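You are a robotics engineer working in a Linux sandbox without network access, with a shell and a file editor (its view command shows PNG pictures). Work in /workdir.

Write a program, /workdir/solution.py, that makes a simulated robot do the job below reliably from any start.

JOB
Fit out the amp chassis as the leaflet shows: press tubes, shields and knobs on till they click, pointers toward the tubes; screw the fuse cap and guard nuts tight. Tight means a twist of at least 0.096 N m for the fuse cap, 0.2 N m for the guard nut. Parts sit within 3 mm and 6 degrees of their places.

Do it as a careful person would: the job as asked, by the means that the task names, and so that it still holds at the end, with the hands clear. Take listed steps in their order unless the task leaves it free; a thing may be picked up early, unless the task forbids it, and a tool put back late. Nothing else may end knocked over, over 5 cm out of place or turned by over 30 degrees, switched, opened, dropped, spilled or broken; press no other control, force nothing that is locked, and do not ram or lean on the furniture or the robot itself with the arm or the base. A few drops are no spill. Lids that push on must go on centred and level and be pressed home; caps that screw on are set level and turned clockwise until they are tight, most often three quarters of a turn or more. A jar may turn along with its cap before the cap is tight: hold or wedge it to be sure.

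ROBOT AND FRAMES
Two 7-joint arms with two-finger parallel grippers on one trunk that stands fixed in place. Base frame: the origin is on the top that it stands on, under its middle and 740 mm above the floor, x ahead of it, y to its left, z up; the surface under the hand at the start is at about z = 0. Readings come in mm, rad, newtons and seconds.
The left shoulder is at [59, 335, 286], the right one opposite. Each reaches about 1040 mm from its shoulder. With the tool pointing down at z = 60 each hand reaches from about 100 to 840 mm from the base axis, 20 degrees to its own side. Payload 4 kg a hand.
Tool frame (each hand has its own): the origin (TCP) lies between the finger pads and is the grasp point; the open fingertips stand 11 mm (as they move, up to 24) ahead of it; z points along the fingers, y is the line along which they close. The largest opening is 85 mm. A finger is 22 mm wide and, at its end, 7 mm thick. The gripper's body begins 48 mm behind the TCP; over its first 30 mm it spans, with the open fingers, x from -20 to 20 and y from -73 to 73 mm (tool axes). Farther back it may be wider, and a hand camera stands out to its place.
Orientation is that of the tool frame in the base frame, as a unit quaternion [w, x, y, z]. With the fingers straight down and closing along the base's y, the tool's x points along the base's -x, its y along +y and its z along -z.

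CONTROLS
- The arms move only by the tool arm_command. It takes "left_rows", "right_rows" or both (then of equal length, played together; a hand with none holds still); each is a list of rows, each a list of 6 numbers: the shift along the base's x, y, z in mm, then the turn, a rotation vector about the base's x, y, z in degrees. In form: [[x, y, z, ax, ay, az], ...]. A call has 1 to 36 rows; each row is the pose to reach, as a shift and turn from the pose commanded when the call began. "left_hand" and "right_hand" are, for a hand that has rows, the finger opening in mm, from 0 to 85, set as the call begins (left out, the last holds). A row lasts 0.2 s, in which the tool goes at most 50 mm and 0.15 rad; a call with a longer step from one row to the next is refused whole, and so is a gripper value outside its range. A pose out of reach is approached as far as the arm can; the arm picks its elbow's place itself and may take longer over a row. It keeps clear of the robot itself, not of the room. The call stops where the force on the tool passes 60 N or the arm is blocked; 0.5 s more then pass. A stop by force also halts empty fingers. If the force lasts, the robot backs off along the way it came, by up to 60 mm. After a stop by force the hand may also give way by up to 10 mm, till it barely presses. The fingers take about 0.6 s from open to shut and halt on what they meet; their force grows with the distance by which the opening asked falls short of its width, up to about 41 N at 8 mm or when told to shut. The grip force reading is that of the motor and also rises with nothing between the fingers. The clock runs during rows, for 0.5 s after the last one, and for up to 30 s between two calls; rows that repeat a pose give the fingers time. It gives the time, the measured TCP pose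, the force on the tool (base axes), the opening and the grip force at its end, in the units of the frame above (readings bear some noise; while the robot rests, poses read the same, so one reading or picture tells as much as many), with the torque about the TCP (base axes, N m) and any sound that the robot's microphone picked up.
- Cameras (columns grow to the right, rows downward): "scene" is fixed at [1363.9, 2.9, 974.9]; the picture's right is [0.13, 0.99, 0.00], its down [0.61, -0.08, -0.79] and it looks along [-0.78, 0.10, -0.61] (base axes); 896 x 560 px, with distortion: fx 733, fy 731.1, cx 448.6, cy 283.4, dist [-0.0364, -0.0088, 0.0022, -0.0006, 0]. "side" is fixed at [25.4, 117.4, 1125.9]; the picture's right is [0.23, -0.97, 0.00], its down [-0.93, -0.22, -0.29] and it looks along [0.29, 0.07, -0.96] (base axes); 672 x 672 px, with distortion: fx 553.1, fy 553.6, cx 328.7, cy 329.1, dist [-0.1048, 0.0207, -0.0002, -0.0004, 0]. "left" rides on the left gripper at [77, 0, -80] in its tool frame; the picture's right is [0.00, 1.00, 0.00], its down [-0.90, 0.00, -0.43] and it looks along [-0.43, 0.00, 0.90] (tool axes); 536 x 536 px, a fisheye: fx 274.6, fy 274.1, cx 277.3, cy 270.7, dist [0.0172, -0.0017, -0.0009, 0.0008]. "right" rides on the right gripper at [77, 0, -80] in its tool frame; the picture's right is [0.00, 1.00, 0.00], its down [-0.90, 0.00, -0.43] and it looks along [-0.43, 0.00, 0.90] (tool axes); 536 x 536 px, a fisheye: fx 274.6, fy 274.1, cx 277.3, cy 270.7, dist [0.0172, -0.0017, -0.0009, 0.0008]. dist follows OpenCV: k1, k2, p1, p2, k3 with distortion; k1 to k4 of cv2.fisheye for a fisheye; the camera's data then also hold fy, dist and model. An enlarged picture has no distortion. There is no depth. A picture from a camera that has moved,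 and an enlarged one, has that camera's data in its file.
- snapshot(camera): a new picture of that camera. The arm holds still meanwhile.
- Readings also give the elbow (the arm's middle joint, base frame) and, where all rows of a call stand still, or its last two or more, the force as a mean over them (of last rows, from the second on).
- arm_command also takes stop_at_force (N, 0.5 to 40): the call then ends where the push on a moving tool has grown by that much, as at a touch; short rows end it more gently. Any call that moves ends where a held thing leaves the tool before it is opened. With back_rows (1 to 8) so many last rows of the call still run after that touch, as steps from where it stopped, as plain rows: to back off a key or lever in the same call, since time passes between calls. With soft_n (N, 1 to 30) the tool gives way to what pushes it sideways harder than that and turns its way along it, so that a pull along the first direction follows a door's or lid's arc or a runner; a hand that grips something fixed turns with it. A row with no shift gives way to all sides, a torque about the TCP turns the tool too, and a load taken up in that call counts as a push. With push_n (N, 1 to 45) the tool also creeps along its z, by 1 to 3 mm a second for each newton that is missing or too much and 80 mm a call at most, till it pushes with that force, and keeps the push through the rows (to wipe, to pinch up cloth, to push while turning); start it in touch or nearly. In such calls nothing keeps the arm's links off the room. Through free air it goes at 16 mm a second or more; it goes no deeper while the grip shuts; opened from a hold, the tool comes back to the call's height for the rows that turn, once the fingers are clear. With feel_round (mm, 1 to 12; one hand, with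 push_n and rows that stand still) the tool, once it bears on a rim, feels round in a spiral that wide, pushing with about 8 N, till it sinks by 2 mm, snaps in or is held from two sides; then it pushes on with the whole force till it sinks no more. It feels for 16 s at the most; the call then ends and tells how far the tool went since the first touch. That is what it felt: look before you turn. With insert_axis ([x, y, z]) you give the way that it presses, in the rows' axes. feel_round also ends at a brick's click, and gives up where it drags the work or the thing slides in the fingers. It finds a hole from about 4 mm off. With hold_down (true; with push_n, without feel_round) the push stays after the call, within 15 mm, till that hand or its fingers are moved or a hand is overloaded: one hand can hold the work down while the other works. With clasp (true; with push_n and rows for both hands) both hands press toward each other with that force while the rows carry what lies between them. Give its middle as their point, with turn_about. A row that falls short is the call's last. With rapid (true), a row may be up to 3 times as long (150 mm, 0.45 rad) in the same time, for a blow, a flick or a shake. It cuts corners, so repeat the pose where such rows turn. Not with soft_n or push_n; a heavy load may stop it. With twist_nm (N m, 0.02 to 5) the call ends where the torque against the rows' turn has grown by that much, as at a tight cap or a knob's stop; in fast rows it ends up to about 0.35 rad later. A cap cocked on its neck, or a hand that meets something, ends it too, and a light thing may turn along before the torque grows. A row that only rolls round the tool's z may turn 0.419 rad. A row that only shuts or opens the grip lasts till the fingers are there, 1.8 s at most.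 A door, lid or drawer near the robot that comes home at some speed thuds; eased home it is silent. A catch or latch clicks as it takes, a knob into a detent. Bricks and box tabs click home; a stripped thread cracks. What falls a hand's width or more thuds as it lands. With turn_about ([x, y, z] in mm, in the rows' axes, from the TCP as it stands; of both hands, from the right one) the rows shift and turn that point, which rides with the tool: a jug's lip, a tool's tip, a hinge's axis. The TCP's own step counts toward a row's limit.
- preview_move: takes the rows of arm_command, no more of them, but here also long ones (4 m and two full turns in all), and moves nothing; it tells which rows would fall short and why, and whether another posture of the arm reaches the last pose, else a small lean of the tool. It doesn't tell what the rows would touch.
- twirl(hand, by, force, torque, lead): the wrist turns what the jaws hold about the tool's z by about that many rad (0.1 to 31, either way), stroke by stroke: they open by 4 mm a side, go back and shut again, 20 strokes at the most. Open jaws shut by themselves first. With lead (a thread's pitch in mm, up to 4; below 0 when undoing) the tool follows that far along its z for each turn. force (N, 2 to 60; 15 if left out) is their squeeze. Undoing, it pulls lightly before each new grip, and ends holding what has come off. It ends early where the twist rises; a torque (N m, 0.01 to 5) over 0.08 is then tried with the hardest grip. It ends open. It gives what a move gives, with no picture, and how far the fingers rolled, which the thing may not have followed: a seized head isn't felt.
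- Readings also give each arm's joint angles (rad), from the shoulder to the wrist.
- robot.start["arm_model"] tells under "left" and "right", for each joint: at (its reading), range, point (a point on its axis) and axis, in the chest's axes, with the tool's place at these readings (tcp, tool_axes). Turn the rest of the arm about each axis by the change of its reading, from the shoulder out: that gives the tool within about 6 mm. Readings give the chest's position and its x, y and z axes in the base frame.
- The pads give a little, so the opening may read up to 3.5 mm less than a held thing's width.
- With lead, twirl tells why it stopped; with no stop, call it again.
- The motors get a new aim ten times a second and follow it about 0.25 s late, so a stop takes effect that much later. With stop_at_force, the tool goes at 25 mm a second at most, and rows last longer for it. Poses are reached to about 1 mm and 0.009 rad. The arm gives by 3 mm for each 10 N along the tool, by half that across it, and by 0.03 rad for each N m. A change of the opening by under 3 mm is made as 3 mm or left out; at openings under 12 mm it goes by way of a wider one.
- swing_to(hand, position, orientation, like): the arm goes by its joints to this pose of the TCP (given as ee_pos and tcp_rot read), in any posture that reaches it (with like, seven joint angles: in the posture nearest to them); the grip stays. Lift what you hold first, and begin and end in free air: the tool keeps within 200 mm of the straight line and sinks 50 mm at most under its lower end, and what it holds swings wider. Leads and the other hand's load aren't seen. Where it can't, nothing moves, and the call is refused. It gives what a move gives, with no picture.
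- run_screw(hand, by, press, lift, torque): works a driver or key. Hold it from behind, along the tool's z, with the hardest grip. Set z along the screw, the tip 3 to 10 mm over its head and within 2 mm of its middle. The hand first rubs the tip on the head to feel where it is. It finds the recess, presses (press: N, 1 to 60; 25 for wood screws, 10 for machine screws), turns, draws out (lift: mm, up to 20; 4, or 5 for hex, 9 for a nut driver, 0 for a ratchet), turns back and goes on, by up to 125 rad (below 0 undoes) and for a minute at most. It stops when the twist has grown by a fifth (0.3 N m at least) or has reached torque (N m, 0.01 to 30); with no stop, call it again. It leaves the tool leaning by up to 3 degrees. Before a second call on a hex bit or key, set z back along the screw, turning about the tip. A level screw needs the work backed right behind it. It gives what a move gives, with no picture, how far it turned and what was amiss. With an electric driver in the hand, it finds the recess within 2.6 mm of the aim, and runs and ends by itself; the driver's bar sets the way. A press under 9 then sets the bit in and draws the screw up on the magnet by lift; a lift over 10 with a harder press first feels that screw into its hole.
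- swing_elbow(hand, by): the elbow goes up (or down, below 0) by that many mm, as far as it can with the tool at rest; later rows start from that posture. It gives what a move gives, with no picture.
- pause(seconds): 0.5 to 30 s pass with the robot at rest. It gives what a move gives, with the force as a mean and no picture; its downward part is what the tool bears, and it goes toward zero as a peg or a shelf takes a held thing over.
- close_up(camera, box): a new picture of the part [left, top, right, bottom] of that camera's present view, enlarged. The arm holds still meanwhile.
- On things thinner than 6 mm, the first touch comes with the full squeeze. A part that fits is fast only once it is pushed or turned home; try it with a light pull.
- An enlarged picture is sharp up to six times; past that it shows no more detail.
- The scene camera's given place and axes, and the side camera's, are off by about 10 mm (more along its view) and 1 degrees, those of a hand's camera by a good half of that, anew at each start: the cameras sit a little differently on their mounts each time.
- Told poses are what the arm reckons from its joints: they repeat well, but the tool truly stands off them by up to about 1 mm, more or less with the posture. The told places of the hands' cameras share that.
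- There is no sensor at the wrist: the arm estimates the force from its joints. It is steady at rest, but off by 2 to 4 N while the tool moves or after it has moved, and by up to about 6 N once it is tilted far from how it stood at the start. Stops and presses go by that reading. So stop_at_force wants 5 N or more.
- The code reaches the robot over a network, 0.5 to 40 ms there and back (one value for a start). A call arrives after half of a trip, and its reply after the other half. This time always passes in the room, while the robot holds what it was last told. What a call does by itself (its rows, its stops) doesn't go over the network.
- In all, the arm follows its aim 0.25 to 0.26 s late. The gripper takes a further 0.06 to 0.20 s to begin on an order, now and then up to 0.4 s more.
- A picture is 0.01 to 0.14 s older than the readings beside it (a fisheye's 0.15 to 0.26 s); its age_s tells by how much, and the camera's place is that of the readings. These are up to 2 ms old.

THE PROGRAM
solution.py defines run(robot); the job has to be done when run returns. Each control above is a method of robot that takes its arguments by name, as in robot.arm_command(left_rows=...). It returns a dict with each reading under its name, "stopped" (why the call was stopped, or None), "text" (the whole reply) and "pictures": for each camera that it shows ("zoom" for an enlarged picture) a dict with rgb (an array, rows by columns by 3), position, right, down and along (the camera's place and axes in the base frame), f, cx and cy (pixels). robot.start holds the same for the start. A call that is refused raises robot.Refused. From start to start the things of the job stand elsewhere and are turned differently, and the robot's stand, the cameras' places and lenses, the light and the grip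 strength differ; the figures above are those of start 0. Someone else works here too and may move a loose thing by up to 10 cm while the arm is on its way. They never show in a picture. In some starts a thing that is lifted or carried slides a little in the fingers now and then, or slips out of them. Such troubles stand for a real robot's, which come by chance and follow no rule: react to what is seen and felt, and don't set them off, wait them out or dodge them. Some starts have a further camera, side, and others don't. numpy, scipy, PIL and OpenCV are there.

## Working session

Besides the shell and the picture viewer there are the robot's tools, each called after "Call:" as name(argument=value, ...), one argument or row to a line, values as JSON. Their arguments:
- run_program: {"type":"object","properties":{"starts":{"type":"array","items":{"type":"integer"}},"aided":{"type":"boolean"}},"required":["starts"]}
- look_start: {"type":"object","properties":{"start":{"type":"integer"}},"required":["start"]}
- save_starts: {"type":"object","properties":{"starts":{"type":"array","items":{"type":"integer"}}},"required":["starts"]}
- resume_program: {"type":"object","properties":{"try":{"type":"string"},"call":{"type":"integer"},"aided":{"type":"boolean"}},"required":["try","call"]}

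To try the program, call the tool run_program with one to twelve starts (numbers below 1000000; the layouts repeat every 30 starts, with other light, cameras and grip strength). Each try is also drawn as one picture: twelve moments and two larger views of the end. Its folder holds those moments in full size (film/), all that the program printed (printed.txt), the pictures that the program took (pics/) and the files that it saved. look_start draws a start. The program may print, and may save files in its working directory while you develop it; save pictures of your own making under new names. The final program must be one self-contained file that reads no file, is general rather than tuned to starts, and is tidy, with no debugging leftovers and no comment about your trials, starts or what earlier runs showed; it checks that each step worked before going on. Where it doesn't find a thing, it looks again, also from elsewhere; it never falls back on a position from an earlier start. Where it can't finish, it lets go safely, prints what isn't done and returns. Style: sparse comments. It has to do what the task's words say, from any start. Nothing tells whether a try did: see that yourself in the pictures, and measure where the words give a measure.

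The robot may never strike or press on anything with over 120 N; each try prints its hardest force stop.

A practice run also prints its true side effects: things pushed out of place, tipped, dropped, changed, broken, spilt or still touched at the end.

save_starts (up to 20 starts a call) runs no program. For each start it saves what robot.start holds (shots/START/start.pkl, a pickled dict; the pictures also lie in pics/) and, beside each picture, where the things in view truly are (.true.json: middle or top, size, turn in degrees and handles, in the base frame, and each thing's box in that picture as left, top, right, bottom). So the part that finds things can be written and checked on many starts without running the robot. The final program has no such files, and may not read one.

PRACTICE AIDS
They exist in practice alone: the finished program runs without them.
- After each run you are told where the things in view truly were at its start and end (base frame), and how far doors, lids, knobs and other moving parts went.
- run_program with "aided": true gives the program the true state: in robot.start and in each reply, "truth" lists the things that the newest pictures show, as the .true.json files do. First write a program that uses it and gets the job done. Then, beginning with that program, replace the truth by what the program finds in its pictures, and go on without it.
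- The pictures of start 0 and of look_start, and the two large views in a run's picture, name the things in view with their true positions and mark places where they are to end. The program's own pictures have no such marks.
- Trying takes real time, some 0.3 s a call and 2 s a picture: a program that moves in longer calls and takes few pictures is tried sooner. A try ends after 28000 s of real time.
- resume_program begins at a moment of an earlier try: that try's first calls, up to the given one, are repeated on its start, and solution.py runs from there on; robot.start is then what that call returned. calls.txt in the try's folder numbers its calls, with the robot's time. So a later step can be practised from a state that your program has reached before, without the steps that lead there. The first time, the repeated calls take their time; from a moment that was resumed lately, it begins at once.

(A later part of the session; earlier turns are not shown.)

```bash
cd /workdir/dev; cat p7_job.py
```

```text
# ---------------------------------------------------------------- the cell

FIXTURES = ("tube tray", "parts tray", "cable tray", "bin", "leaflet")
PATIENCE = 2500


class Cell:
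    """The robot's readings and what is known of the things round it."""

    def __init__(self, robot):
        self.robot, self.now, self.clicked = robot, dict(robot.start), False
        self.fixed = {kind: Thing(kind, np.eye(4)) for kind in ("table", "room", "trunk", "unseen")}
        self.loose, self.done, self.rested, self.missed, self.rng = [], [], [], [], np.random.default_rng(0)
        self.lost, self.busy, self.failures, self.pushes = None, None, 0, 0
        self.arms = [Arm(self, name) for name in HANDS]

    def call(self, name, **arguments):
        try:
            reply = getattr(self.robot, name)(**arguments)
        except self.robot.Refused as refusal:
            raise Trouble(f"{name} was refused: {refusal}") from None
        self.now.update(reply)
        self.clicked |= bool(re.search("heard:.*(snap|click)", reply["text"]))
        return reply

    @property
    def chassis(self):
        return self.fixed["chassis"]

    def seated(self, kind, place):
        return Thing(kind, self.chassis.pose @ frame((*place, SEATS[kind].home)))

    @property
    def things(self):
        return [*self.fixed.values(), *self.loose, *(arm.column for arm in self.arms), *(self.seated(*step) for step in self.done)]

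    def besides(self, part):
        return [thing for thing in self.things if thing is not part]

    def make_way(self, arm):
        self.busy = arm
        for other in self.arms:
            if other is not arm and norm(other.q - other.parked) > 0.15:
                other.travel(other.parked)

    def arm_near(self, point):
        return self.arms[int(point[1] < 0)]

    def survey(self):
        """Find the chassis, set both cameras true by it, and find everything else."""
        arms, views = sorted(self.arms, key=lambda arm: abs(arm.pose[1, 3])), []
        for _ in range(3):
            views += arms[0].look([(290, y, 50) for y in (-110, 0, 110)], 370, views, 180)
            chassis = find_flat("chassis", views)
            if chassis and fit(chassis, views, FLAT, reaches=(25, 18, 12, 8, 5), arm=arms[0]).sureness > 0.3:
                break
        else:
            raise Trouble("the chassis is not to be seen")
        self.fixed["chassis"], views = chassis, []
        for arm in arms:
            self.calibrate(arm, arm is arms[0])
            views += self.sweep(arm)
        for kind in FIXTURES:
            if not self.locate(kind, views):
                views += [view for arm in arms for view in self.sweep(arm, views)]
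                self.locate(kind, views)
        del self.fixed["unseen"]
        self.take_in(views)

    def locate(self, kind, views):
        """Find a fixture; whether the views bear it out well."""
        others = [self.fixed[other] for other in ("chassis", *FIXTURES) if other in self.fixed and other != kind]
        if fixture := find_flat(kind, views, 0, others):
            self.fixed[kind] = fit(fixture, views, FLAT, reaches=(20, 12, 8, 5, 4))
        return fixture and fixture.sureness > 0.08

    def calibrate(self, arm, first):
        targets = apply(self.chassis.pose, [(0, 90, 60), (-40, 0, 60), (20, 90, 60), (-50, -70, 60)] * 2)
        seen = Thing("chassis", self.chassis.pose)
        fit(seen, arm.look(targets, 250), FLAT, reaches=(22, 16, 12, 8, 5, 4, 3, 3), arm=arm)
        if first:
            self.chassis.pose = seen.pose
        arm.shift += self.chassis.pose[:3, 3] - seen.pose[:3, 3]

    def sweep(self, arm, earlier=(), distance=380):
        x, y = self.chassis.pose[:2, 3]
        places = [(-150, 60), (20, 20), (150, 150), (160, 330), (120, 480), (0, 500), (-160, 470), (0, 330), (-170, 250), (0, 230)]
        places = np.array(places) + self.rng.normal(0, 60 * bool(self.failures), (len(places), 2))
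        return arm.look([(max(x + a, 130), y + arm.side * b, 10) for a, b in places], distance, earlier, 180)

    def take_in(self, views, near=UP, radius=70):
        """Add what the views show to the loose parts, and forget what was known near a point."""
        seated, fixed, fresh = [self.seated(*step) for step in self.done], list(self.fixed.values()), []
        for part in sorted((p for kind in PARTS for p in find_parts(kind, views, fixed)), key=lambda part: -part.sureness):
            if clearance(part.middle[None, None], 0, fixed)[0] > -2 and not any(same_place(part, t) for t in seated + fresh):
                fresh.append(part)
        kept = [part for part in self.loose if norm(part.middle - near) > radius]
        fresh = [part for part in fresh if not any(same_place(part, t) for t in kept)]
        self.loose = kept + [part for part in fresh if borne(part, fixed + seated + kept + fresh)]

    def inspect(self, point, distance=200, radius=70):
        """Look at a point from three sides, and after failures from more."""
        views = self.arm_near(point).look([point] * (3 + min(self.failures, 2)), distance)
        self.take_in(views, point, radius * (len(views) > 1))
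        return views

    def left(self, kind):
        return PARTS[kind] - sum(step[0] == kind for step in self.done)

    def likely(self, kind):
        """The loose parts of a kind, no more of them than there can be."""
        return sorted((part for part in self.loose if part.kind == kind), key=lambda part: -part.sureness)[:self.left(kind)]

    def seek(self, kind, near, wanted=1, sweeps=4):
        """Look about, first near a point, till so many loose parts of the kind are known."""
        arms, views = sorted(self.arms, key=lambda arm: arm is not self.arm_near(near)), []
        if len(self.likely(kind)) < wanted:
            self.inspect(near, 300)
        for distance, arm in list(itertools.product((380, 270), arms))[:sweeps]:
            if len(self.likely(kind)) < wanted:
                views += self.sweep(arm, views, distance)
                self.take_in(views[-20:], near, 0)
        return self.likely(kind)

    def find(self, kind):
        """A loose part of the kind, seen from close by; the uppermost comes first."""
        where = self.chassis.middle
        for _ in range(4):
            if not (parts := self.seek(kind, where)):
                break
            guess = max(parts, key=lambda part: part.middle[2] + 30 * self.failures * self.rng.random())
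            if part := self.closer(guess):
                return part
            where = guess.middle
        raise Trouble(f"no {kind} is to be found")

    def closer(self, part):
        self.inspect(part.middle, 300 if part.kind == "guard" else 200)
        least = max(SURE - 0.05 * (self.failures + (part.kind == "knob")), FAINT)
        seen = [p for p in self.loose if p.kind == part.kind and p.sureness > least and norm(p.middle - part.middle) < 50]
        return min(seen, key=lambda p: norm(p.middle - part.middle), default=None)

    def check_seat(self, home):
        """Look whether the chassis has moved, and what lies about a seat."""
        seen = fit(Thing("chassis", self.chassis.pose), self.inspect(home.middle, 250, 0), FLAT, reaches=(12, 8, 5, 4, 3))
        if seen.sureness > 0.4 and norm(apply(seen.pose @ inv(self.chassis.pose), home.middle) - home.middle) > 2:
            self.chassis.pose = seen.pose

    def in_seat(self, home):
        """The loose part, if any, that is in a seat or in the way to it."""
        skin = apply(home.pose, home.skin())
        gaps = {part: part.distance(skin).min() for kind in PARTS for part in self.likely(kind) if part.middle[2] > DECK}
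        return min((part for part in gaps if gaps[part] < 15), key=gaps.get, default=None)

    def grasps(self, part, shaky=False):
        """After failures the order is shuffled, and grasps like those that missed come late."""
        options = grasps(part, self.besides(part), shaky or self.failures > 1)
        luck = {id(grasp.hold): self.rng.normal(0, 0.3 * min(self.failures, 3)) for grasp in options}
        costs = [grasp.cost + luck[id(grasp.hold)] + 4 * sum(alike(grasp.tool, T) for T in self.missed) for grasp in options]
        return [options[k]._replace(cost=costs[k]) for k in np.argsort(costs)]


def alike(A, B):
    return norm(A[:3, 3] - B[:3, 3]) < 12 and A[:3, 2] @ B[:3, 2] > 0.98 and abs(A[:3, 1] @ B[:3, 1]) > 0.9


def borne(part, things):
    """Whether something is near enough to a part to bear it."""
    return clearance(apply(part.pose, part.skin())[None], 0, [t for t in things if t is not part])[0] < 9


def same_place(a, b):
    if a.kind == b.kind == "guard":
        return True
    return min(a.distance(b.middle[None])[0], b.distance(a.middle[None])[0]) < 2


# ---------------------------------------------------------------- handling

def pick(cell, plan):
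    arm, part, grasp, hold = plan.arm, plan.part, plan.grasp, plan.grasp.hold
    cell.make_way(arm)
    arm.grip(grasp.opening)
    arm.travel(picking(arm, grasp, arm.obstacles(part), plan.onward)[0])
    view = arm.picture(part.middle, {"guard": 180, **dict.fromkeys(SMALL, 80)}.get(part.kind, 130)).suited(part.kind)
    seen = fit(Thing(part.kind, part.pose), [view], vec(0.3, 0.3, 0.01, 1e-4, 1e-4, 0.005), reaches=(5, 4, 3))
    if seen.sureness < FAINT and not cell.failures:
        raise Trouble(f"the {part.kind} is not where it was")
    tool = seen.pose @ inv(part.pose) @ grasp.tool if seen.sureness > SURE and norm(seen.middle - part.middle) < 6 else grasp.tool
    arm.line(backed(tool, 45))
    before = arm.read("force")
    # A fuse that lies flat is so thin that the pads have to touch the ground.
    for _ in range(2):
        if not arm.line(lifted(tool, -1.5 * (part.kind == "fuse" and part.axis[2] < 0.5)), step=3, stop_at_force=7):
            break
    if reached := norm(arm.pose[:3, 3] - tool[:3, 3]) < 2.5:
        arm.grip(hold.width - 10)
    if not reached or not max(-5, -hold.width / 2) < arm.width - hold.width < 3.5 or norm(arm.read("force") - before) > 12:
        cell.missed.append(tool)
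        let_go(arm, grasp.opening)
        raise Trouble(f"the fingers missed the {part.kind}")
    cell.loose.remove(part)
    off, arm.held, arm.gripped = inv(arm.pose) @ tool, part, arm.width
    arm.in_hand = frame(off[:3, 3] * (1, 0, 1), turn(rotvec(off[:3, :3]) * (0, 1, 0))) @ hold.pose
    if arm.line(lifted(arm.aim, 70), step=5, stop_at_force=40 if part.kind == "knob" else 25):
        let_go(arm, grasp.opening)
        raise Trouble(f"the {part.kind} does not come up")


def let_go(arm, opening=None):
    if arm.held:
        arm.held.pose = arm.load
        arm.cell.loose.append(arm.held)
    arm.held = None
    arm.grip(opening or arm.width + PLAY + 1)
    arm.line(backed(arm.aim, 60), step=10)


def bring(arm, goal):
    """Carry the held part to above the goal; the tool's pose at the goal."""
    _, tool, q = placing(arm, Hold(arm.in_hand, arm.gripped, 0, 0), goal, arm.obstacles(), 0.3)
    arm.travel(q)
    return tool


def put_down(arm, goal):
    tool = bring(arm, goal)
    arm.sink(lifted(tool, -hand_gap(tool[None], arm.width + PLAY, arm.cell.things)[0]))
    let_go(arm)


def push(cell, part, yielding=()):
    """Shove the part to where it can be grasped; whether there was a way."""
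    if not (found := best_push(cell.arms, part, cell.besides(part), yielding, cell.pushes)):
        return False
    arm, q, start, stroke, rolls = found
    cell.pushes += 1
    cell.make_way(arm)
    arm.grip(0)
    arm.travel(q)
    arm.line(backed(start, 45))
    stopped = arm.line(lifted(start, -6 * rolls), step=3, stop_at_force=6)
    if rolls:
        arm.line(shifted(arm.aim, stroke), step=3, push_n=5)
    elif not stopped:
        arm.line(shifted(start, stroke), step=4, stop_at_force=15)
    went = (arm.pose[:3, 3] - start[:3, 3]) * (1, 1, 0)
    part.pose = shifted(part.pose, went / (1 + rolls))
    arm.line(backed(shifted(arm.aim, -2 * (not rolls) * unit(stroke)), 60), step=10)
    if norm(went) < norm(stroke) / 2:
        raise Trouble(f"the {part.kind} does not give way")
    return True


def relocate(cell, part, goal=None, shaky=False):
    """Put the part somewhere else, best so that it can go on from there to the goal; whether there was a way."""
    things, options, ways = cell.besides(part), cell.grasps(part, shaky), []
    for rest in itertools.chain(rests(part, cell.arms, things), as_it_is(part, cell.arms, things)) if options else ():
        tried = any(norm(T - rest.poses[0]).max() < 0.5 for T in cell.rested)
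        if not tried and (plan := best_plan(cell.arms, part, options, rest, things, 6)):
            ways.append((plan, rest))
            if goal is None or leads_on(cell, Thing(part.kind, rest.poses[0]), goal, things):
                del ways[:-1]
                break
    if ways:
        plan, rest = ways[0]
        pick(cell, plan)
        cell.rested.append(rest.poses[0])
        put_down(plan.arm, rest)
    return bool(ways)


def make_room(cell, part, goal=None):
    """Move a part that cannot be taken as it lies, or else one of its neighbours."""
    if relocate(cell, part, goal) or push(cell, part) or relocate(cell, part, goal, True):
        return
    skin = apply(part.pose, part.skin())
    near = sorted((t for t in cell.loose if t is not part and t.distance(skin).min() < 70), key=lambda t: t.distance(skin).min())[:3]
    if any((seen := cell.closer(other)) and (relocate(cell, seen) or push(cell, seen)) for other in near):
        return
    if not any((seen := cell.closer(other)) and push(cell, seen, cell.loose) for other in [part, *near]):
        raise Trouble("there is no way to take the next part")


def leads_on(cell, part, goal, things):
    if part.axis[2] < 0.5 and goal.slant < 60:
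        goal = next(rest for rest in rests(part, cell.arms, things) if part.axis[2] > -0.9 or rest.poses[0, 2, 2] < 0.5)
    return best_plan(cell.arms, part, grasps(part, things), goal, things, 1)


def recover(cell):
    """After trouble, put down what a hand holds, and look for what has slipped out."""
    for arm in cell.arms:
        if part := arm.held:
            arm.line(lifted(arm.aim, 30), step=10, stop_at_force=15)
            part.pose, hold = arm.load, Hold(arm.in_hand, arm.gripped, 0, 0)
            goals = itertools.chain(rests(part, cell.arms, cell.things), as_it_is(part, cell.arms, cell.things))
            if goal := next((goal for goal in goals if placing(arm, hold, goal, arm.obstacles())[0] < np.inf), None):
                put_down(arm, goal)
            else:
                arm.sink(lifted(arm.aim, -part.middle[2]))
                let_go(arm)
    if part := cell.lost:
        cell.lost = None
        cell.seek(part.kind, part.middle * (1, 1, 0) + 40 * UP, cell.left(part.kind), 1)


# ---------------------------------------------------------------- fitting

def insert(cell, arm, kind, goal):
    """Lower the held part into its seat; where it catches on the rim, feel round for the hole."""
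    seat = SEATS[kind]
    rest = lifted(bring(arm, goal), seat.rest - seat.home)
    cell.clicked, caught = False, (seat.ledge - seat.rest) / 2
    depth = 6 if kind == "guard nut" else 3
    if (high := arm.sink(lifted(rest, -depth)) - depth) > caught:
        arm.through([arm.aim] * 3, push_n=10, feel_round=4, insert_axis=[0, 0, -1])
        high = arm.sink(lifted(arm.aim, rest[2, 3] - depth - arm.aim[2, 3])) - depth
    # A nut that is upside down goes too deep.
    if flipped := kind == "guard nut" and high < -2.5:
        arm.in_hand = arm.in_hand @ frame((0, 0, 17), DOWN)
    if flipped or high > caught:
        arm.line(lifted(rest, goal.rise), step=5, stop_at_force=15)
        raise Trouble(f"the {kind} does not go into its seat")


def come_over(cell, part, goal, level, width):
    """Bring the better hand to above a part in its seat; the arm, and the tool's pose with the fingertips at a level on the part."""
    things, plans = cell.besides(part), []
    for arm, slant in itertools.product(cell.arms, (0, 9, -9)):
        hold = Hold(frame((0, 0, tip(width)), turn((0, 1, 0), slant)) @ frame((0, 0, level), DOWN), width, 0, 0)
        cost, tool, q = placing(arm, hold, goal, things + arm.other.aside, 0.5)
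        plans.append((cost + abs(slant) / 3 + arm.misses + norm(arm.pose[:3, 3] - part.middle) / 300, arm, tool, q))
    _, arm, tool, q = min(plans, key=lambda plan: plan[0])
    cell.make_way(arm)
    arm.grip(width and width + PLAY + 1)
    arm.travel(q)
    return arm, tool


def press_on_top(cell, part, home):
    arm, tool = come_over(cell, part, Goal(home.pose @ spins(15), 25), home.high[2] + 2, 0)
    arm.sink(lifted(tool, -4))
    arm.press(52)
    arm.line(backed(arm.aim, 60))
    if not cell.clicked:
        raise Trouble(f"the {part.kind} does not click")


def screw(cell, part, home, fresh):
    """Run the part down stroke by stroke, the last ones slowly, till the pads slip on it against a full twist."""
    seat, width = SEATS[part.kind], BANDS[part.kind][0][2]
    goal, opening, thread = Goal(home.pose @ spins(6), 35, screwed=True), width + PLAY + 1, 360 * (seat.rest - seat.home)
    arm, tool = come_over(cell, part, goal, 6.5, width)
    things, ends = arm.obstacles(part), []
    for way in (-5, 5):
        end, q = 3 * way, arm.kin.track(arm.q, tool)[0]
        while abs(end) < 75:
            q, reached = arm.kin.track(q, pose := goal.rolled(tool, end + way))
            if not (reached and arm.kin.spans(pose)) or arm.kin.slack(q) < 0.1 or hand_gap(pose[None], opening, things)[0] < 0.5:
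                break
            end += way
        ends.append(end)

    def roll(start, end, step, jaws):
        arm.through([goal.rolled(tool, by) for by in np.linspace(start, end, int(abs(end - start) / step) + 2)[1:]], jaws)
        return arm.read("ft_torque")[2]

    (back, forth), at, turned, twists = ends, 0, 0, []
    try:
        free = not arm.line(tool, step=4, stop_at_force=9)
        while free and turned < thread + 1080 and sum(twists[-3:]) < 3 * TIGHT:
            roll(at, back, 8, opening)
            slow = turned >= fresh * thread
            at = min(forth, back + 60) if slow else forth
            twist = roll(back, at, 2 if slow else 8, 0)
            turned, free = turned + at - back, abs(arm.width - width) < 4
            if slow:
                arm.grip(opening)
                twists.append(free * (twist - arm.read("ft_torque")[2]))
    finally:
        let_go(arm, opening)
    if sum(twists[-3:]) < 3 * TIGHT:
        raise Trouble(f"the {part.kind} does not get tight")


def sits(part, home):
    off = inv(home.pose) @ part.pose
    turned = part.kind == "knob" and abs(yaw_of(off)) > 5
    return norm(off[:2, 3]) < 3 and angle(off[:3, 2], UP) < 9 and -4 < off[2, 3] < 10 and not turned


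def check_pointer(cell, part, home):
    """A knob clicks on whichever way it points."""
    views = [view.suited("knob") for view in cell.arm_near(home.middle).look([home.middle] * 3, 200)]
    guesses = [Thing("knob", T) for T in home.pose @ spins(30) if len(views) > 1]
    seen = max((fit(guess, views, vec(1, 1, 1, 0.01, 0.01, 1)) for guess in guesses), key=lambda guess: guess.sureness, default=None)
    if seen and seen.sureness > SURE and not sits(seen, home):
        part.pose = seen.pose
        raise Trouble("the knob points the wrong way")


def install(cell, kind, place):
    """One attempt at a step: it ends with the step done, with a part moved to a better place, or in trouble."""
    if cell.failures:
        cell.check_seat(cell.seated(kind, place))
    seat, home = SEATS[kind], cell.seated(kind, place)
    goal, part = Goal(home.pose @ symmetries(kind), seat.over - seat.home, seat.slant), cell.in_seat(home)
    cell.clicked = False
    if fresh := not (part and part.kind == kind and kind in THREADED + CLICKING and sits(part, home) and cell.failures % 2):
        part = part and cell.closer(part) or cell.find(kind)
        if part.kind != kind:
            return make_room(cell, part)
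        if cell.failures % 4 == 3 and push(cell, part):
            raise Trouble(f"the {kind} had to be moved")
        if not (plan := best_plan(cell.arms, part, cell.grasps(part), goal, cell.besides(part))):
            return make_room(cell, part, goal)
        pick(cell, plan)
        insert(cell, plan.arm, kind, goal)
        if kind in CLICKING:
            plan.arm.press(28)
        let_go(plan.arm)
    if kind in THREADED:
        screw(cell, part, home, fresh)
    if kind in CLICKING and not cell.clicked:
        press_on_top(cell, part, home)
    if kind == "knob":
        check_pointer(cell, part, home)
    cell.loose.remove(part)
    cell.done.append((kind, place))


def carry_out(cell, step):
    """Attempt a step till it is done, within a limit of time."""
    start, cell.failures, cell.pushes, cell.rested, cell.missed = cell.now["t"], 0, 0, [], []
    for arm in cell.arms:
        arm.misses = 0
    for _ in range(24):
        if step in cell.done or cell.now["t"] > start + PATIENCE:
            break
        try:
            recover(cell)
            install(cell, *step)
        except Trouble as trouble:
            print(trouble)
            cell.failures += 1
            cell.busy.misses += 1
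    return step in cell.done


def run(robot):
    cell = Cell(robot)
    steps = [(kind, place) for kind, seat in SEATS.items() for place in seat.places]
    try:
        cell.survey()
        all(carry_out(cell, step) for step in steps)
        recover(cell)
        cell.make_way(None)
    except Trouble as trouble:
        print(trouble)
    missing = [kind for kind, place in steps if (kind, place) not in cell.done]
    print("Not done: " + ", ".join(missing) if missing else "All parts are fitted.")
```

```bash
cd /workdir/dev; cat p3_world.py; cat patch.py
```

```text
# ---------------------------------------------------------------- things

def box(x0, x1, y0, y1, z0, z1):
    return (x0 + x1) / 2, (y0 + y1) / 2, (z0 + z1) / 2, (x1 - x0) / 2, (y1 - y0) / 2, (z1 - z0) / 2, 0


def post(z0, z1, r, x=0, y=0):
    return x, y, (z0 + z1) / 2, 0, 0, (z1 - z0) / 2, r


def ring(r, n, z=0.0, x=0.0, y=0.0):
    a = np.arange(n) * 2 * np.pi / n
    return np.column_stack([x + r * np.cos(a), y + r * np.sin(a), np.full(n, z)])


def lathe(*profile, at=(0, 0)):
    return np.vstack([ring(r, 24, z, *at) for z, r in profile])


def plate(x0, x1, y0, y1, z):
    corners = np.array([(x0, y0, z), (x1, y0, z), (x1, y1, z), (x0, y1, z)], float)
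    return np.linspace(corners, np.roll(corners, 1, 0), 12, endpoint=False).reshape(-1, 3)


DECK = 54
OCTALS, COLLARS = [(58, 114), (58, 62), (58, 10)], [(-16, 45), (-16, 105), (-16, 165)]
STUDS, SHAFTS, HOLDER = [(58, 184), (58, -60)], [(-78, -80), (-78, -15), (-78, 50)], (-72, -160)

# A part's frame has its origin in its foot and z toward its top; a knob points along x.
# The leaflet's frame has z out of its face and x up the sheet.
SOLIDS = {
    "power tube": [post(0, 13, 10), post(13, 37, 16.5), post(37, 86, 15), post(86, 94, 10)],
    "rectifier": [post(0, 13, 10), post(13, 52, 16.5), post(52, 80, 19), post(80, 103, 13)],
    "preamp tube": [post(0, 6, 6.5), post(6, 51, 10.5), post(51, 59, 6)],
    "shield": [post(0, 62.5, 16)],
    "guard nut": [post(0, 4, 7.5), post(4, 13, 12.5)],
    "fuse cap": [post(0, 23, 12.2)],
    "fuse": [post(0, 32, 3)],
    "knob": [post(0, 12, 11.5), post(0, 15, 10), box(-13, 6, -5.6, 5.6, 12, 21), box(6, 19, -3.5, 3.5, 1, 21)],
    "guard": [box(-23, 23, -85, 85, 100, 115), box(-23, 23, 82, 85, 0, 115), box(-23, 23, -85, -82, 0, 115),
              box(-23, 23, 85, 138, 0, 2), box(-23, 23, -138, -85, 0, 2)],
    "chassis": [box(-105, 105, -210, 210, 0, DECK), box(18, 71, -198, -116, DECK, 129), box(-2, 91, -185, -129, DECK, 116),
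                box(-30, -9, -97, -39, DECK, 105), box(-44, 5, -88, -48, DECK, 96),
                post(DECK, 68, 10, *HOLDER), post(68, 75, 6.5, *HOLDER),
                post(DECK, 64, 7, -72, -193), *[post(DECK, 68, 17, *s) for s in OCTALS],
                *[post(DECK, 72, 13, *s) for s in COLLARS], *[post(DECK, 74, 3, *s) for s in STUDS],
                *[post(DECK, 70, 3, *s) for s in SHAFTS]],
    "tube tray": [box(-108, 108, -98, 98, 0, 8), box(-30, 88, -95, 95, 8, 24)],
    "parts tray": [box(-143, 143, -93, 93, 0, 8), post(8, 21, 9, 30, 65)],
    "cable tray": [box(-183, 183, -59, 59, 0, 8), box(-130, 130, -50, 50, 8, 13),
                   box(-172, -130, -55, 55, 8, 21), box(130, 172, -55, 55, 8, 21)],
    "bin": [box(-154, 154, -68, 68, 0, 100)],
    "leaflet": [box(-5, 305, -212, 212, -165, 0)],
    "table": [box(-2000, 2000, -2000, 2000, -100, 0)],
    "room": [box(-900, -330, -1500, 1500, 0, 1500), box(900, 1500, -1500, 1500, 0, 1500),
             box(-900, 1500, 950, 1500, 0, 1500), box(-900, 1500, -1500, -950, 0, 1500)],
    "unseen": [box(60, 900, -900, 900, 0, 135), box(470, 900, -900, 900, 0, 200), box(510, 900, -900, 900, 0, 285)],
    "trunk": [post(0, 100, 46, 5), box(-130, 45, -40, 40, 80, 140), box(-170, 0, -30, 30, 140, 700)],
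}

POINTER = np.array([(x, s * y, 21) for x, y in ((-13, 5.3), (0, 5.6), (19, 1.2)) for s in (-1, 1)])

# What the network outlines of each thing: its layer, and points whose hull is the outline.
PIECES = {
    "power tube": [("power", lathe((13, 16.3), (37, 16.3), (80, 14.7), (90, 10), (94, 3))), ("foot", lathe((1, 10), (13, 10)))],
    "rectifier": [("rectifier", lathe((13, 16.3), (66.5, 18.8), (76.5, 17), (93.5, 12), (99.5, 8), (103, 2))),
                  ("foot", lathe((1, 10), (13, 10)))],
    "preamp tube": [("preamp", lathe((6, 8), (8.5, 10.5), (46.5, 10.5), (51.5, 8), (55, 3))), ("foot", lathe((0, 6.5), (14, 6.5)))],
    "shield": [("shield", lathe((0, 15.7), (59, 15.7), (62.5, 14))), ("foot", lathe((0, 15.7), (13, 15.7))),
               ("top", lathe((62.5, 14)))],
    "guard nut": [("nut", lathe((4, 12.5), (13, 12.5))), ("foot", lathe((0, 7.5), (4, 7.5))), ("top", lathe((13, 12.5)))],
    "fuse cap": [("cap", lathe((0, 12), (23, 12.2))), ("foot", lathe((0, 12), (5, 12))), ("top", lathe((23, 11.5)))],
    "fuse": [("fuse", lathe((0, 3.2), (32, 3.2)))],
    "knob": [("knob", np.vstack([POINTER, POINTER[:4] - 9 * UP, POINTER[4:] - 20 * UP])), ("foot", lathe((0, 11.5), (12, 11.5))),
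             ("top", POINTER)],
    "guard": [("guard", plate(-23, 23, -85, 85, 115)), ("flange", plate(-23, 23, 85, 138, 1.5)),
              ("flange", plate(-23, 23, -138, -85, 1.5))],
    "chassis": [("deck", plate(-105, 105, -210, 210, DECK)),
                *[("socket", lathe((56.2, 19.6), (68, 14), at=s)) for s in OCTALS],
                *[("socket", lathe((55, 17.6), (72, 13), at=s)) for s in COLLARS],
                *[("socket", lathe((55, 9), (70, 5), at=s)) for s in SHAFTS],
                *[("socket", lathe((55, 4.5), (74, 4.5), at=s)) for s in STUDS],
                ("socket", lathe((55, 10), (66, 10), (75, 6.4), at=HOLDER))],
    "tube tray": [("felt", plate(-105, 105, -95, 95, 8)), ("block", plate(-30.3, 88.3, -95, 95, 23))],
    "parts tray": [("felt", plate(-140, 140, -90, 90, 8))],
    "cable tray": [("felt", plate(-180, 180, -56, 56, 8))],
    "bin": [("bin", plate(-151, 151, -64, 64, 83))],
    "leaflet": [("leaflet", plate(0, 301.5, -210.6, 210.6, 0))],
}
PARTS = {"power tube": 2, "rectifier": 1, "guard": 1, "guard nut": 2, "preamp tube": 3, "shield": 3, "fuse": 1, "fuse cap": 1, "knob": 3}
LAYERS = list(dict.fromkeys(layer for pieces in PIECES.values() for layer, _ in pieces)) + ["core"]
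LEAFLET = frame((0, 0, 4.7), turn((0, 1, 0), -60.1))


class Thing:
    """Boxes and upright cylinders in a frame."""

    def __init__(self, kind, pose, solids=None):
        self.kind, self.pose = kind, pose
        self.solids = S = np.array(solids or SOLIDS[kind], float)
        half = S[:, 3:6] + S[:, 6:] * (1, 1, 0)
        self.lows, self.highs = S[:, :3] - half, S[:, :3] + half
        self.low, self.high = self.lows.min(0), self.highs.max(0)

    @property
    def middle(self):
        return apply(self.pose, (0, 0, self.high[2] / 2))

    @property
    def axis(self):
        return self.pose[:3, 2]

    def bound(self, P):
        """The points in the thing's frame, and a lower bound on their distance."""
        L = (P - self.pose[:3, 3]) @ self.pose[:3, :3]
        out = np.maximum(self.low - L, L - self.high)
        return L, np.maximum(np.maximum(out[..., 0], out[..., 1]), out[..., 2])

    def distance(self, P, reach=90):
        """Signed distance of points, exact up to reach."""
        L, d = self.bound(P)
        near = d < reach
        if near.any():
            L, most = L[near], np.max(reach)
            S = self.solids[np.maximum(self.lows - L.max(0), L.min(0) - self.highs).max(1) < most, :, None]
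            x, y, z = (np.abs(L[:, i] - S[:, i]) - S[:, 3 + i] for i in range(3))
            side = np.sqrt(np.maximum(x, 0) ** 2 + np.maximum(y, 0) ** 2) + np.minimum(np.maximum(x, y), 0) - S[:, 6]
            outside = np.sqrt(np.maximum(side, 0) ** 2 + np.maximum(z, 0) ** 2)
            d[near] = (outside + np.minimum(np.maximum(side, z), 0)).min(0, initial=most)
        return d

    def skin(self):
        """Points on the surface, in the thing's frame."""
        out = []
        for x, y, z, a, b, c, r in self.solids:
            steps = [np.linspace(-h, h, int(h / 9) + 2) for h in (a, b, c)]
            flat = ring(r, 8) if r else list(itertools.product(*steps[:2]))
            out += [(x + p[0], y + p[1], z + h) for p in flat for h in steps[2]]
        return np.array(out)


def clearance(P, radii, things, reach=25):
    """The least gap between sets of balls and the things, exact up to reach."""
    gap = np.full(P.shape[:-2], float(reach))
    centre = P.mean(-2)
    size = (norm(P - centre[..., None, :]) + radii).max(-1)
    for thing in things:
        near = thing.bound(centre)[1] < size + reach
        if near.any():
            gap[near] = np.minimum(gap[near], (thing.distance(P[near], reach + radii) - radii).min(-1))
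    return gap


def tip(width):
    """How far the fingertips stand ahead of the TCP."""
    return np.sqrt(57.5 ** 2 - (width / 2 - 5.7) ** 2) - 33


@functools.lru_cache(64)
def hand_balls(width):
    """The gripper as rows of x, y, z and radius in the tool frame."""
    w, t = width / 2, tip(width)
    finger = [(x, w + y, t - z, 0) for x in (-11, -4, 4, 11) for y in (0, 7.5) for z in (0, 6, 13, 21, 30)]
    for a, b, x, r in (((w + 7, t - 12), (w + 7, t - 32), 6, 5.5), ((w + 14, t - 39), (w + 24, t - 47), 8, 8),
                       ((w + 24, t - 47), (53 + 0.24 * w, -62 - 0.56 * w), 8, 9), ((w + 4, t - 48), (13, -62), 12, 7.5)):
        finger += [(s * x, *p, r) for p in np.linspace(a, b, 3) for s in (-1, 1)]
    finger += [(0, 23, -68, 20), (0, 36, -88, 20), (-42, 5, -98.4, 14), (-42, 5, -108, 14), (58, 28, -155, 22)]
    body = [(0, 0, -68, 20), (80, 0, -94, 22), (80, 0, -104, 22), (50, 0, -112, 15), (58, 0, -155, 22),
            *[(*p, 12) for p in ring(28, 8, -111)], *[(0, 0, z, 42) for z in (-140, -170, -200)]]
    return np.vstack([finger, np.array(finger) * (1, -1, 1, 1), body])
import os,pickle,time,builtins,traceback,sys
np.set_printoptions(precision=1,suppress=True,linewidth=200)
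_NAME={'power tube':'power tube','rectifier tube':'rectifier','preamp tube':'preamp tube','tube shield':'shield','guard nut':'guard nut','fuse cap':'fuse cap','fuse':'fuse','pointer knob':'knob','tube guard':'guard'}
class D: cell=None; shots=[]; n=0; truth=[]; f=None; extra=True; cpu=0; last=None
def log(*a):
    if D.f is None: D.f=open('log.txt','w'); os.makedirs('im',exist_ok=True)
    builtins.print(f"{D.n} {D.cell.now['t']:.0f}" if D.cell else '',*a,file=D.f,flush=True)
def print(*a):
    log('!!',*a)
    if str(a[0]).startswith(('Not','All')): builtins.print(*a,D.cell.now['t'])
def versus(kind,T):
    c=apply(T,(3*(kind=='knob'),0,Thing(kind,T).high[2]/2)); L=[t for t in D.truth if _NAME.get(t['name'])==kind]; own=f'{c} t{angle(T[:3,2],UP):.1f}'
    if not L: return own
    t=min(L,key=lambda t:norm(c-t['centre'])); d=c-t['centre']
    if kind=='knob' and norm(d)>20: return own
    return own+f" err{d} dt{angle(T[:3,2],UP)-t['tilt']:.1f}"+(f" dyaw{(yaw_of(T)-t['yaw'])%180-90:.1f}" if kind in('knob','guard') else '')
_call=Cell.call
def call(s,name,**k):
    D.cell=s; cpu=time.process_time()-D.cpu
    try: r=_call(s,name,**k)
    except Trouble as e: log('REFUSED',name,e,np.array(k.get('like',0))); raise
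    D.n+=1; D.truth=r.get('truth',D.truth); D.last=r; h=k.get('hand') or ('left' if 'left_rows' in k else 'right' if 'right_rows' in k else None)
    if h:
        arm=s.arms[HANDS.index(h)]; who=[f.name for f in traceback.extract_stack()[-14:-1] if f.name not in('call','through','line','swing','reach','travel','w','<genexpr>')][-2:]
        note=[l[:150] for l in r['text'].split('\n') if l.startswith(('heard','stopped','fingers','felt','feel','note','since'))]
        if who[-1:]==['roll'] or who[:1]==['screw']: note.append(str([(t['centre'][2],t['yaw']) for t in D.truth if t['name'] in('guard nut','fuse cap') and norm(np.array(t['centre'])-arm.pose[:3,3])<40]))
        log('  ',name[:5],h[0],*who,arm.pose[:3,3],'d',arm.pose[:3,3]-(np.array(k['position'])+arm.bias if 'position' in k else arm.aim[:3,3]+k[h+'_rows'][-1][:3]),'F',arm.read('force'),f"Mz{arm.read('ft_torque')[2]:.2f} w{arm.width}",*note,'| '+versus(arm.held.kind,arm.load) if arm.held else '',f'cpu{cpu:.0f}' if cpu>3 else '')
        if k.get('feel_round') or name=='twirl': log('TEXT',[l for l in r['text'].split('\n') if not l.startswith(('left_','right_','t:','chest'))])
    D.cpu=time.process_time()
    return r
Cell.call=call
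def keep(z,**k):
    c=D.cell; cv2.imwrite(f'im/{len(D.shots)}.jpg',z['rgb'][...,::-1],[cv2.IMWRITE_JPEG_QUALITY,96,cv2.IMWRITE_JPEG_SAMPLING_FACTOR,cv2.IMWRITE_JPEG_SAMPLING_FACTOR_444])
    D.shots.append(dict(k,f=z['f'],c=vec(z['cx'],z['cy'])-.5,call=D.n,t=c.now['t'],truth=D.truth,loose=[(p.kind,p.pose,getattr(p,'sureness',0)) for p in c.loose],done=list(c.done),held=[(a.held.kind,a.load,a.name) for a in c.arms if a.held],arms=[(a.pose,a.width,a.q) for a in c.arms]))
    if len(D.shots)%10==0: dump()
def dump():
    c=D.cell; pickle.dump(dict(shots=D.shots,fixed={k:t.pose for k,t in c.fixed.items()},mount={a.name:a.mount for a in c.arms},shift={a.name:a.shift for a in c.arms}),open('shots.pkl','wb'))
_picture=Arm.picture
def picture(s,target,half=135):
    v=_picture(s,target,half); tag=[f.name for f in traceback.extract_stack()[-6:-1] if f.name not in('look','w','picture')][-1]
    keep(D.last['pictures']['zoom'],hand=s.name,tool=shifted(v.tool,-s.shift),w=s.width,tag=tag,target=np.array(target)); log('   pic',len(D.shots)-1,tag)
    return v
Arm.picture=picture
def scene(target,tag,half=70):
    S=D.cell.robot.start['pictures']['scene']; R=np.column_stack([S['right'],S['down'],S['along']]); X=(target+20*UP-S['position'])@R; u,v=(X[:2]/X[2]*S['f']+(S['cx'],S['cy'])).astype(int).tolist()
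    z=D.cell.call('close_up',camera='scene',box=[u-half,v-half,u+half,v+half])['pictures']['zoom']
    keep(z,hand='scene',tool=frame(z['position'],Rotation.from_matrix(np.column_stack([z['right'],z['down'],z['along']])).as_matrix()),w=85,tag=tag,target=np.array(target))
def wrapped(owner,name,before=None,after=None):
    f=owner[name] if isinstance(owner,dict) else getattr(owner,name)
    def w(*a,**k):
        if before: before(*a,**k)
        r=f(*a,**k)
        if after: after(r,*a,**k)
        return r
    owner.__setitem__(name,w) if isinstance(owner,dict) else setattr(owner,name,w)
G=globals()
wrapped(G,'install',lambda c,k,p:log('== install',k,p))
wrapped(G,'relocate',lambda c,p,*g:log('== relocate',p.kind),lambda r,*a:log('== relocated',r))
wrapped(G,'best_push',None,lambda r,a,p,*t:log('== push',p.kind,r and (r[0].name,r[2][:3,3],r[3],r[4])))
wrapped(G,'pick',lambda c,p:log(f'== pick {p.arm.name} slant{p.grasp.hold.slant:.0f} w{p.grasp.hold.width:.0f} open{p.grasp.opening:.0f} tilt{tilt(p.grasp.tool):.0f} cost{p.cost:.1f} hold',p.grasp.hold.pose[:3,3]))
wrapped(G,'screw',lambda c,p,*h:log('== screw',p.kind))
wrapped(G,'press_on_top',lambda c,p,h:log('== top',p.kind))
wrapped(Cell,'closer',None,lambda r,c,p:log('== closer',p.kind,p.middle,'->',r and f'{versus(r.kind,r.pose)} s{r.sureness:.2f}'))
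wrapped(Cell,'survey',None,lambda r,c:log('== survey',c.chassis.pose[:2,3],yaw_of(c.chassis.pose),[a.shift for a in c.arms],*[f'\n     {p.kind} {versus(p.kind,p.pose)} s{p.sureness:.2f}' for p in c.loose]))
wrapped(G,'bring',None,lambda r,a,g:D.extra and a.picture(a.load[:3,3],150))
_let_go=let_go
def let_go(arm,opening=None):
    part=arm.held
    if part: log(f'== release lean{angle(arm.load[:3,2],UP):.0f} tilt{tilt(arm.pose):.0f}')
    _let_go(arm,opening)
    if part and D.extra: arm.picture(part.middle,150)
wrapped(Cell,'check_seat',lambda c,h:log('== check',c.chassis.pose[:2,3]),lambda r,c,h:log('== checked',c.chassis.pose[:2,3]))
_carry=carry_out
def carry_out(c,step): return c.now['t']<4200 and _carry(c,step)
PATIENCE=1000
_run=run
def run(robot):
    try: _run(robot)
    except Exception: log(traceback.format_exc()); builtins.print(traceback.format_exc()[-600:])
    finally:
        if D.cell: dump()
        for t in D.truth: log('END',t['name'],t['centre'],t['tilt'],t['yaw'])
```

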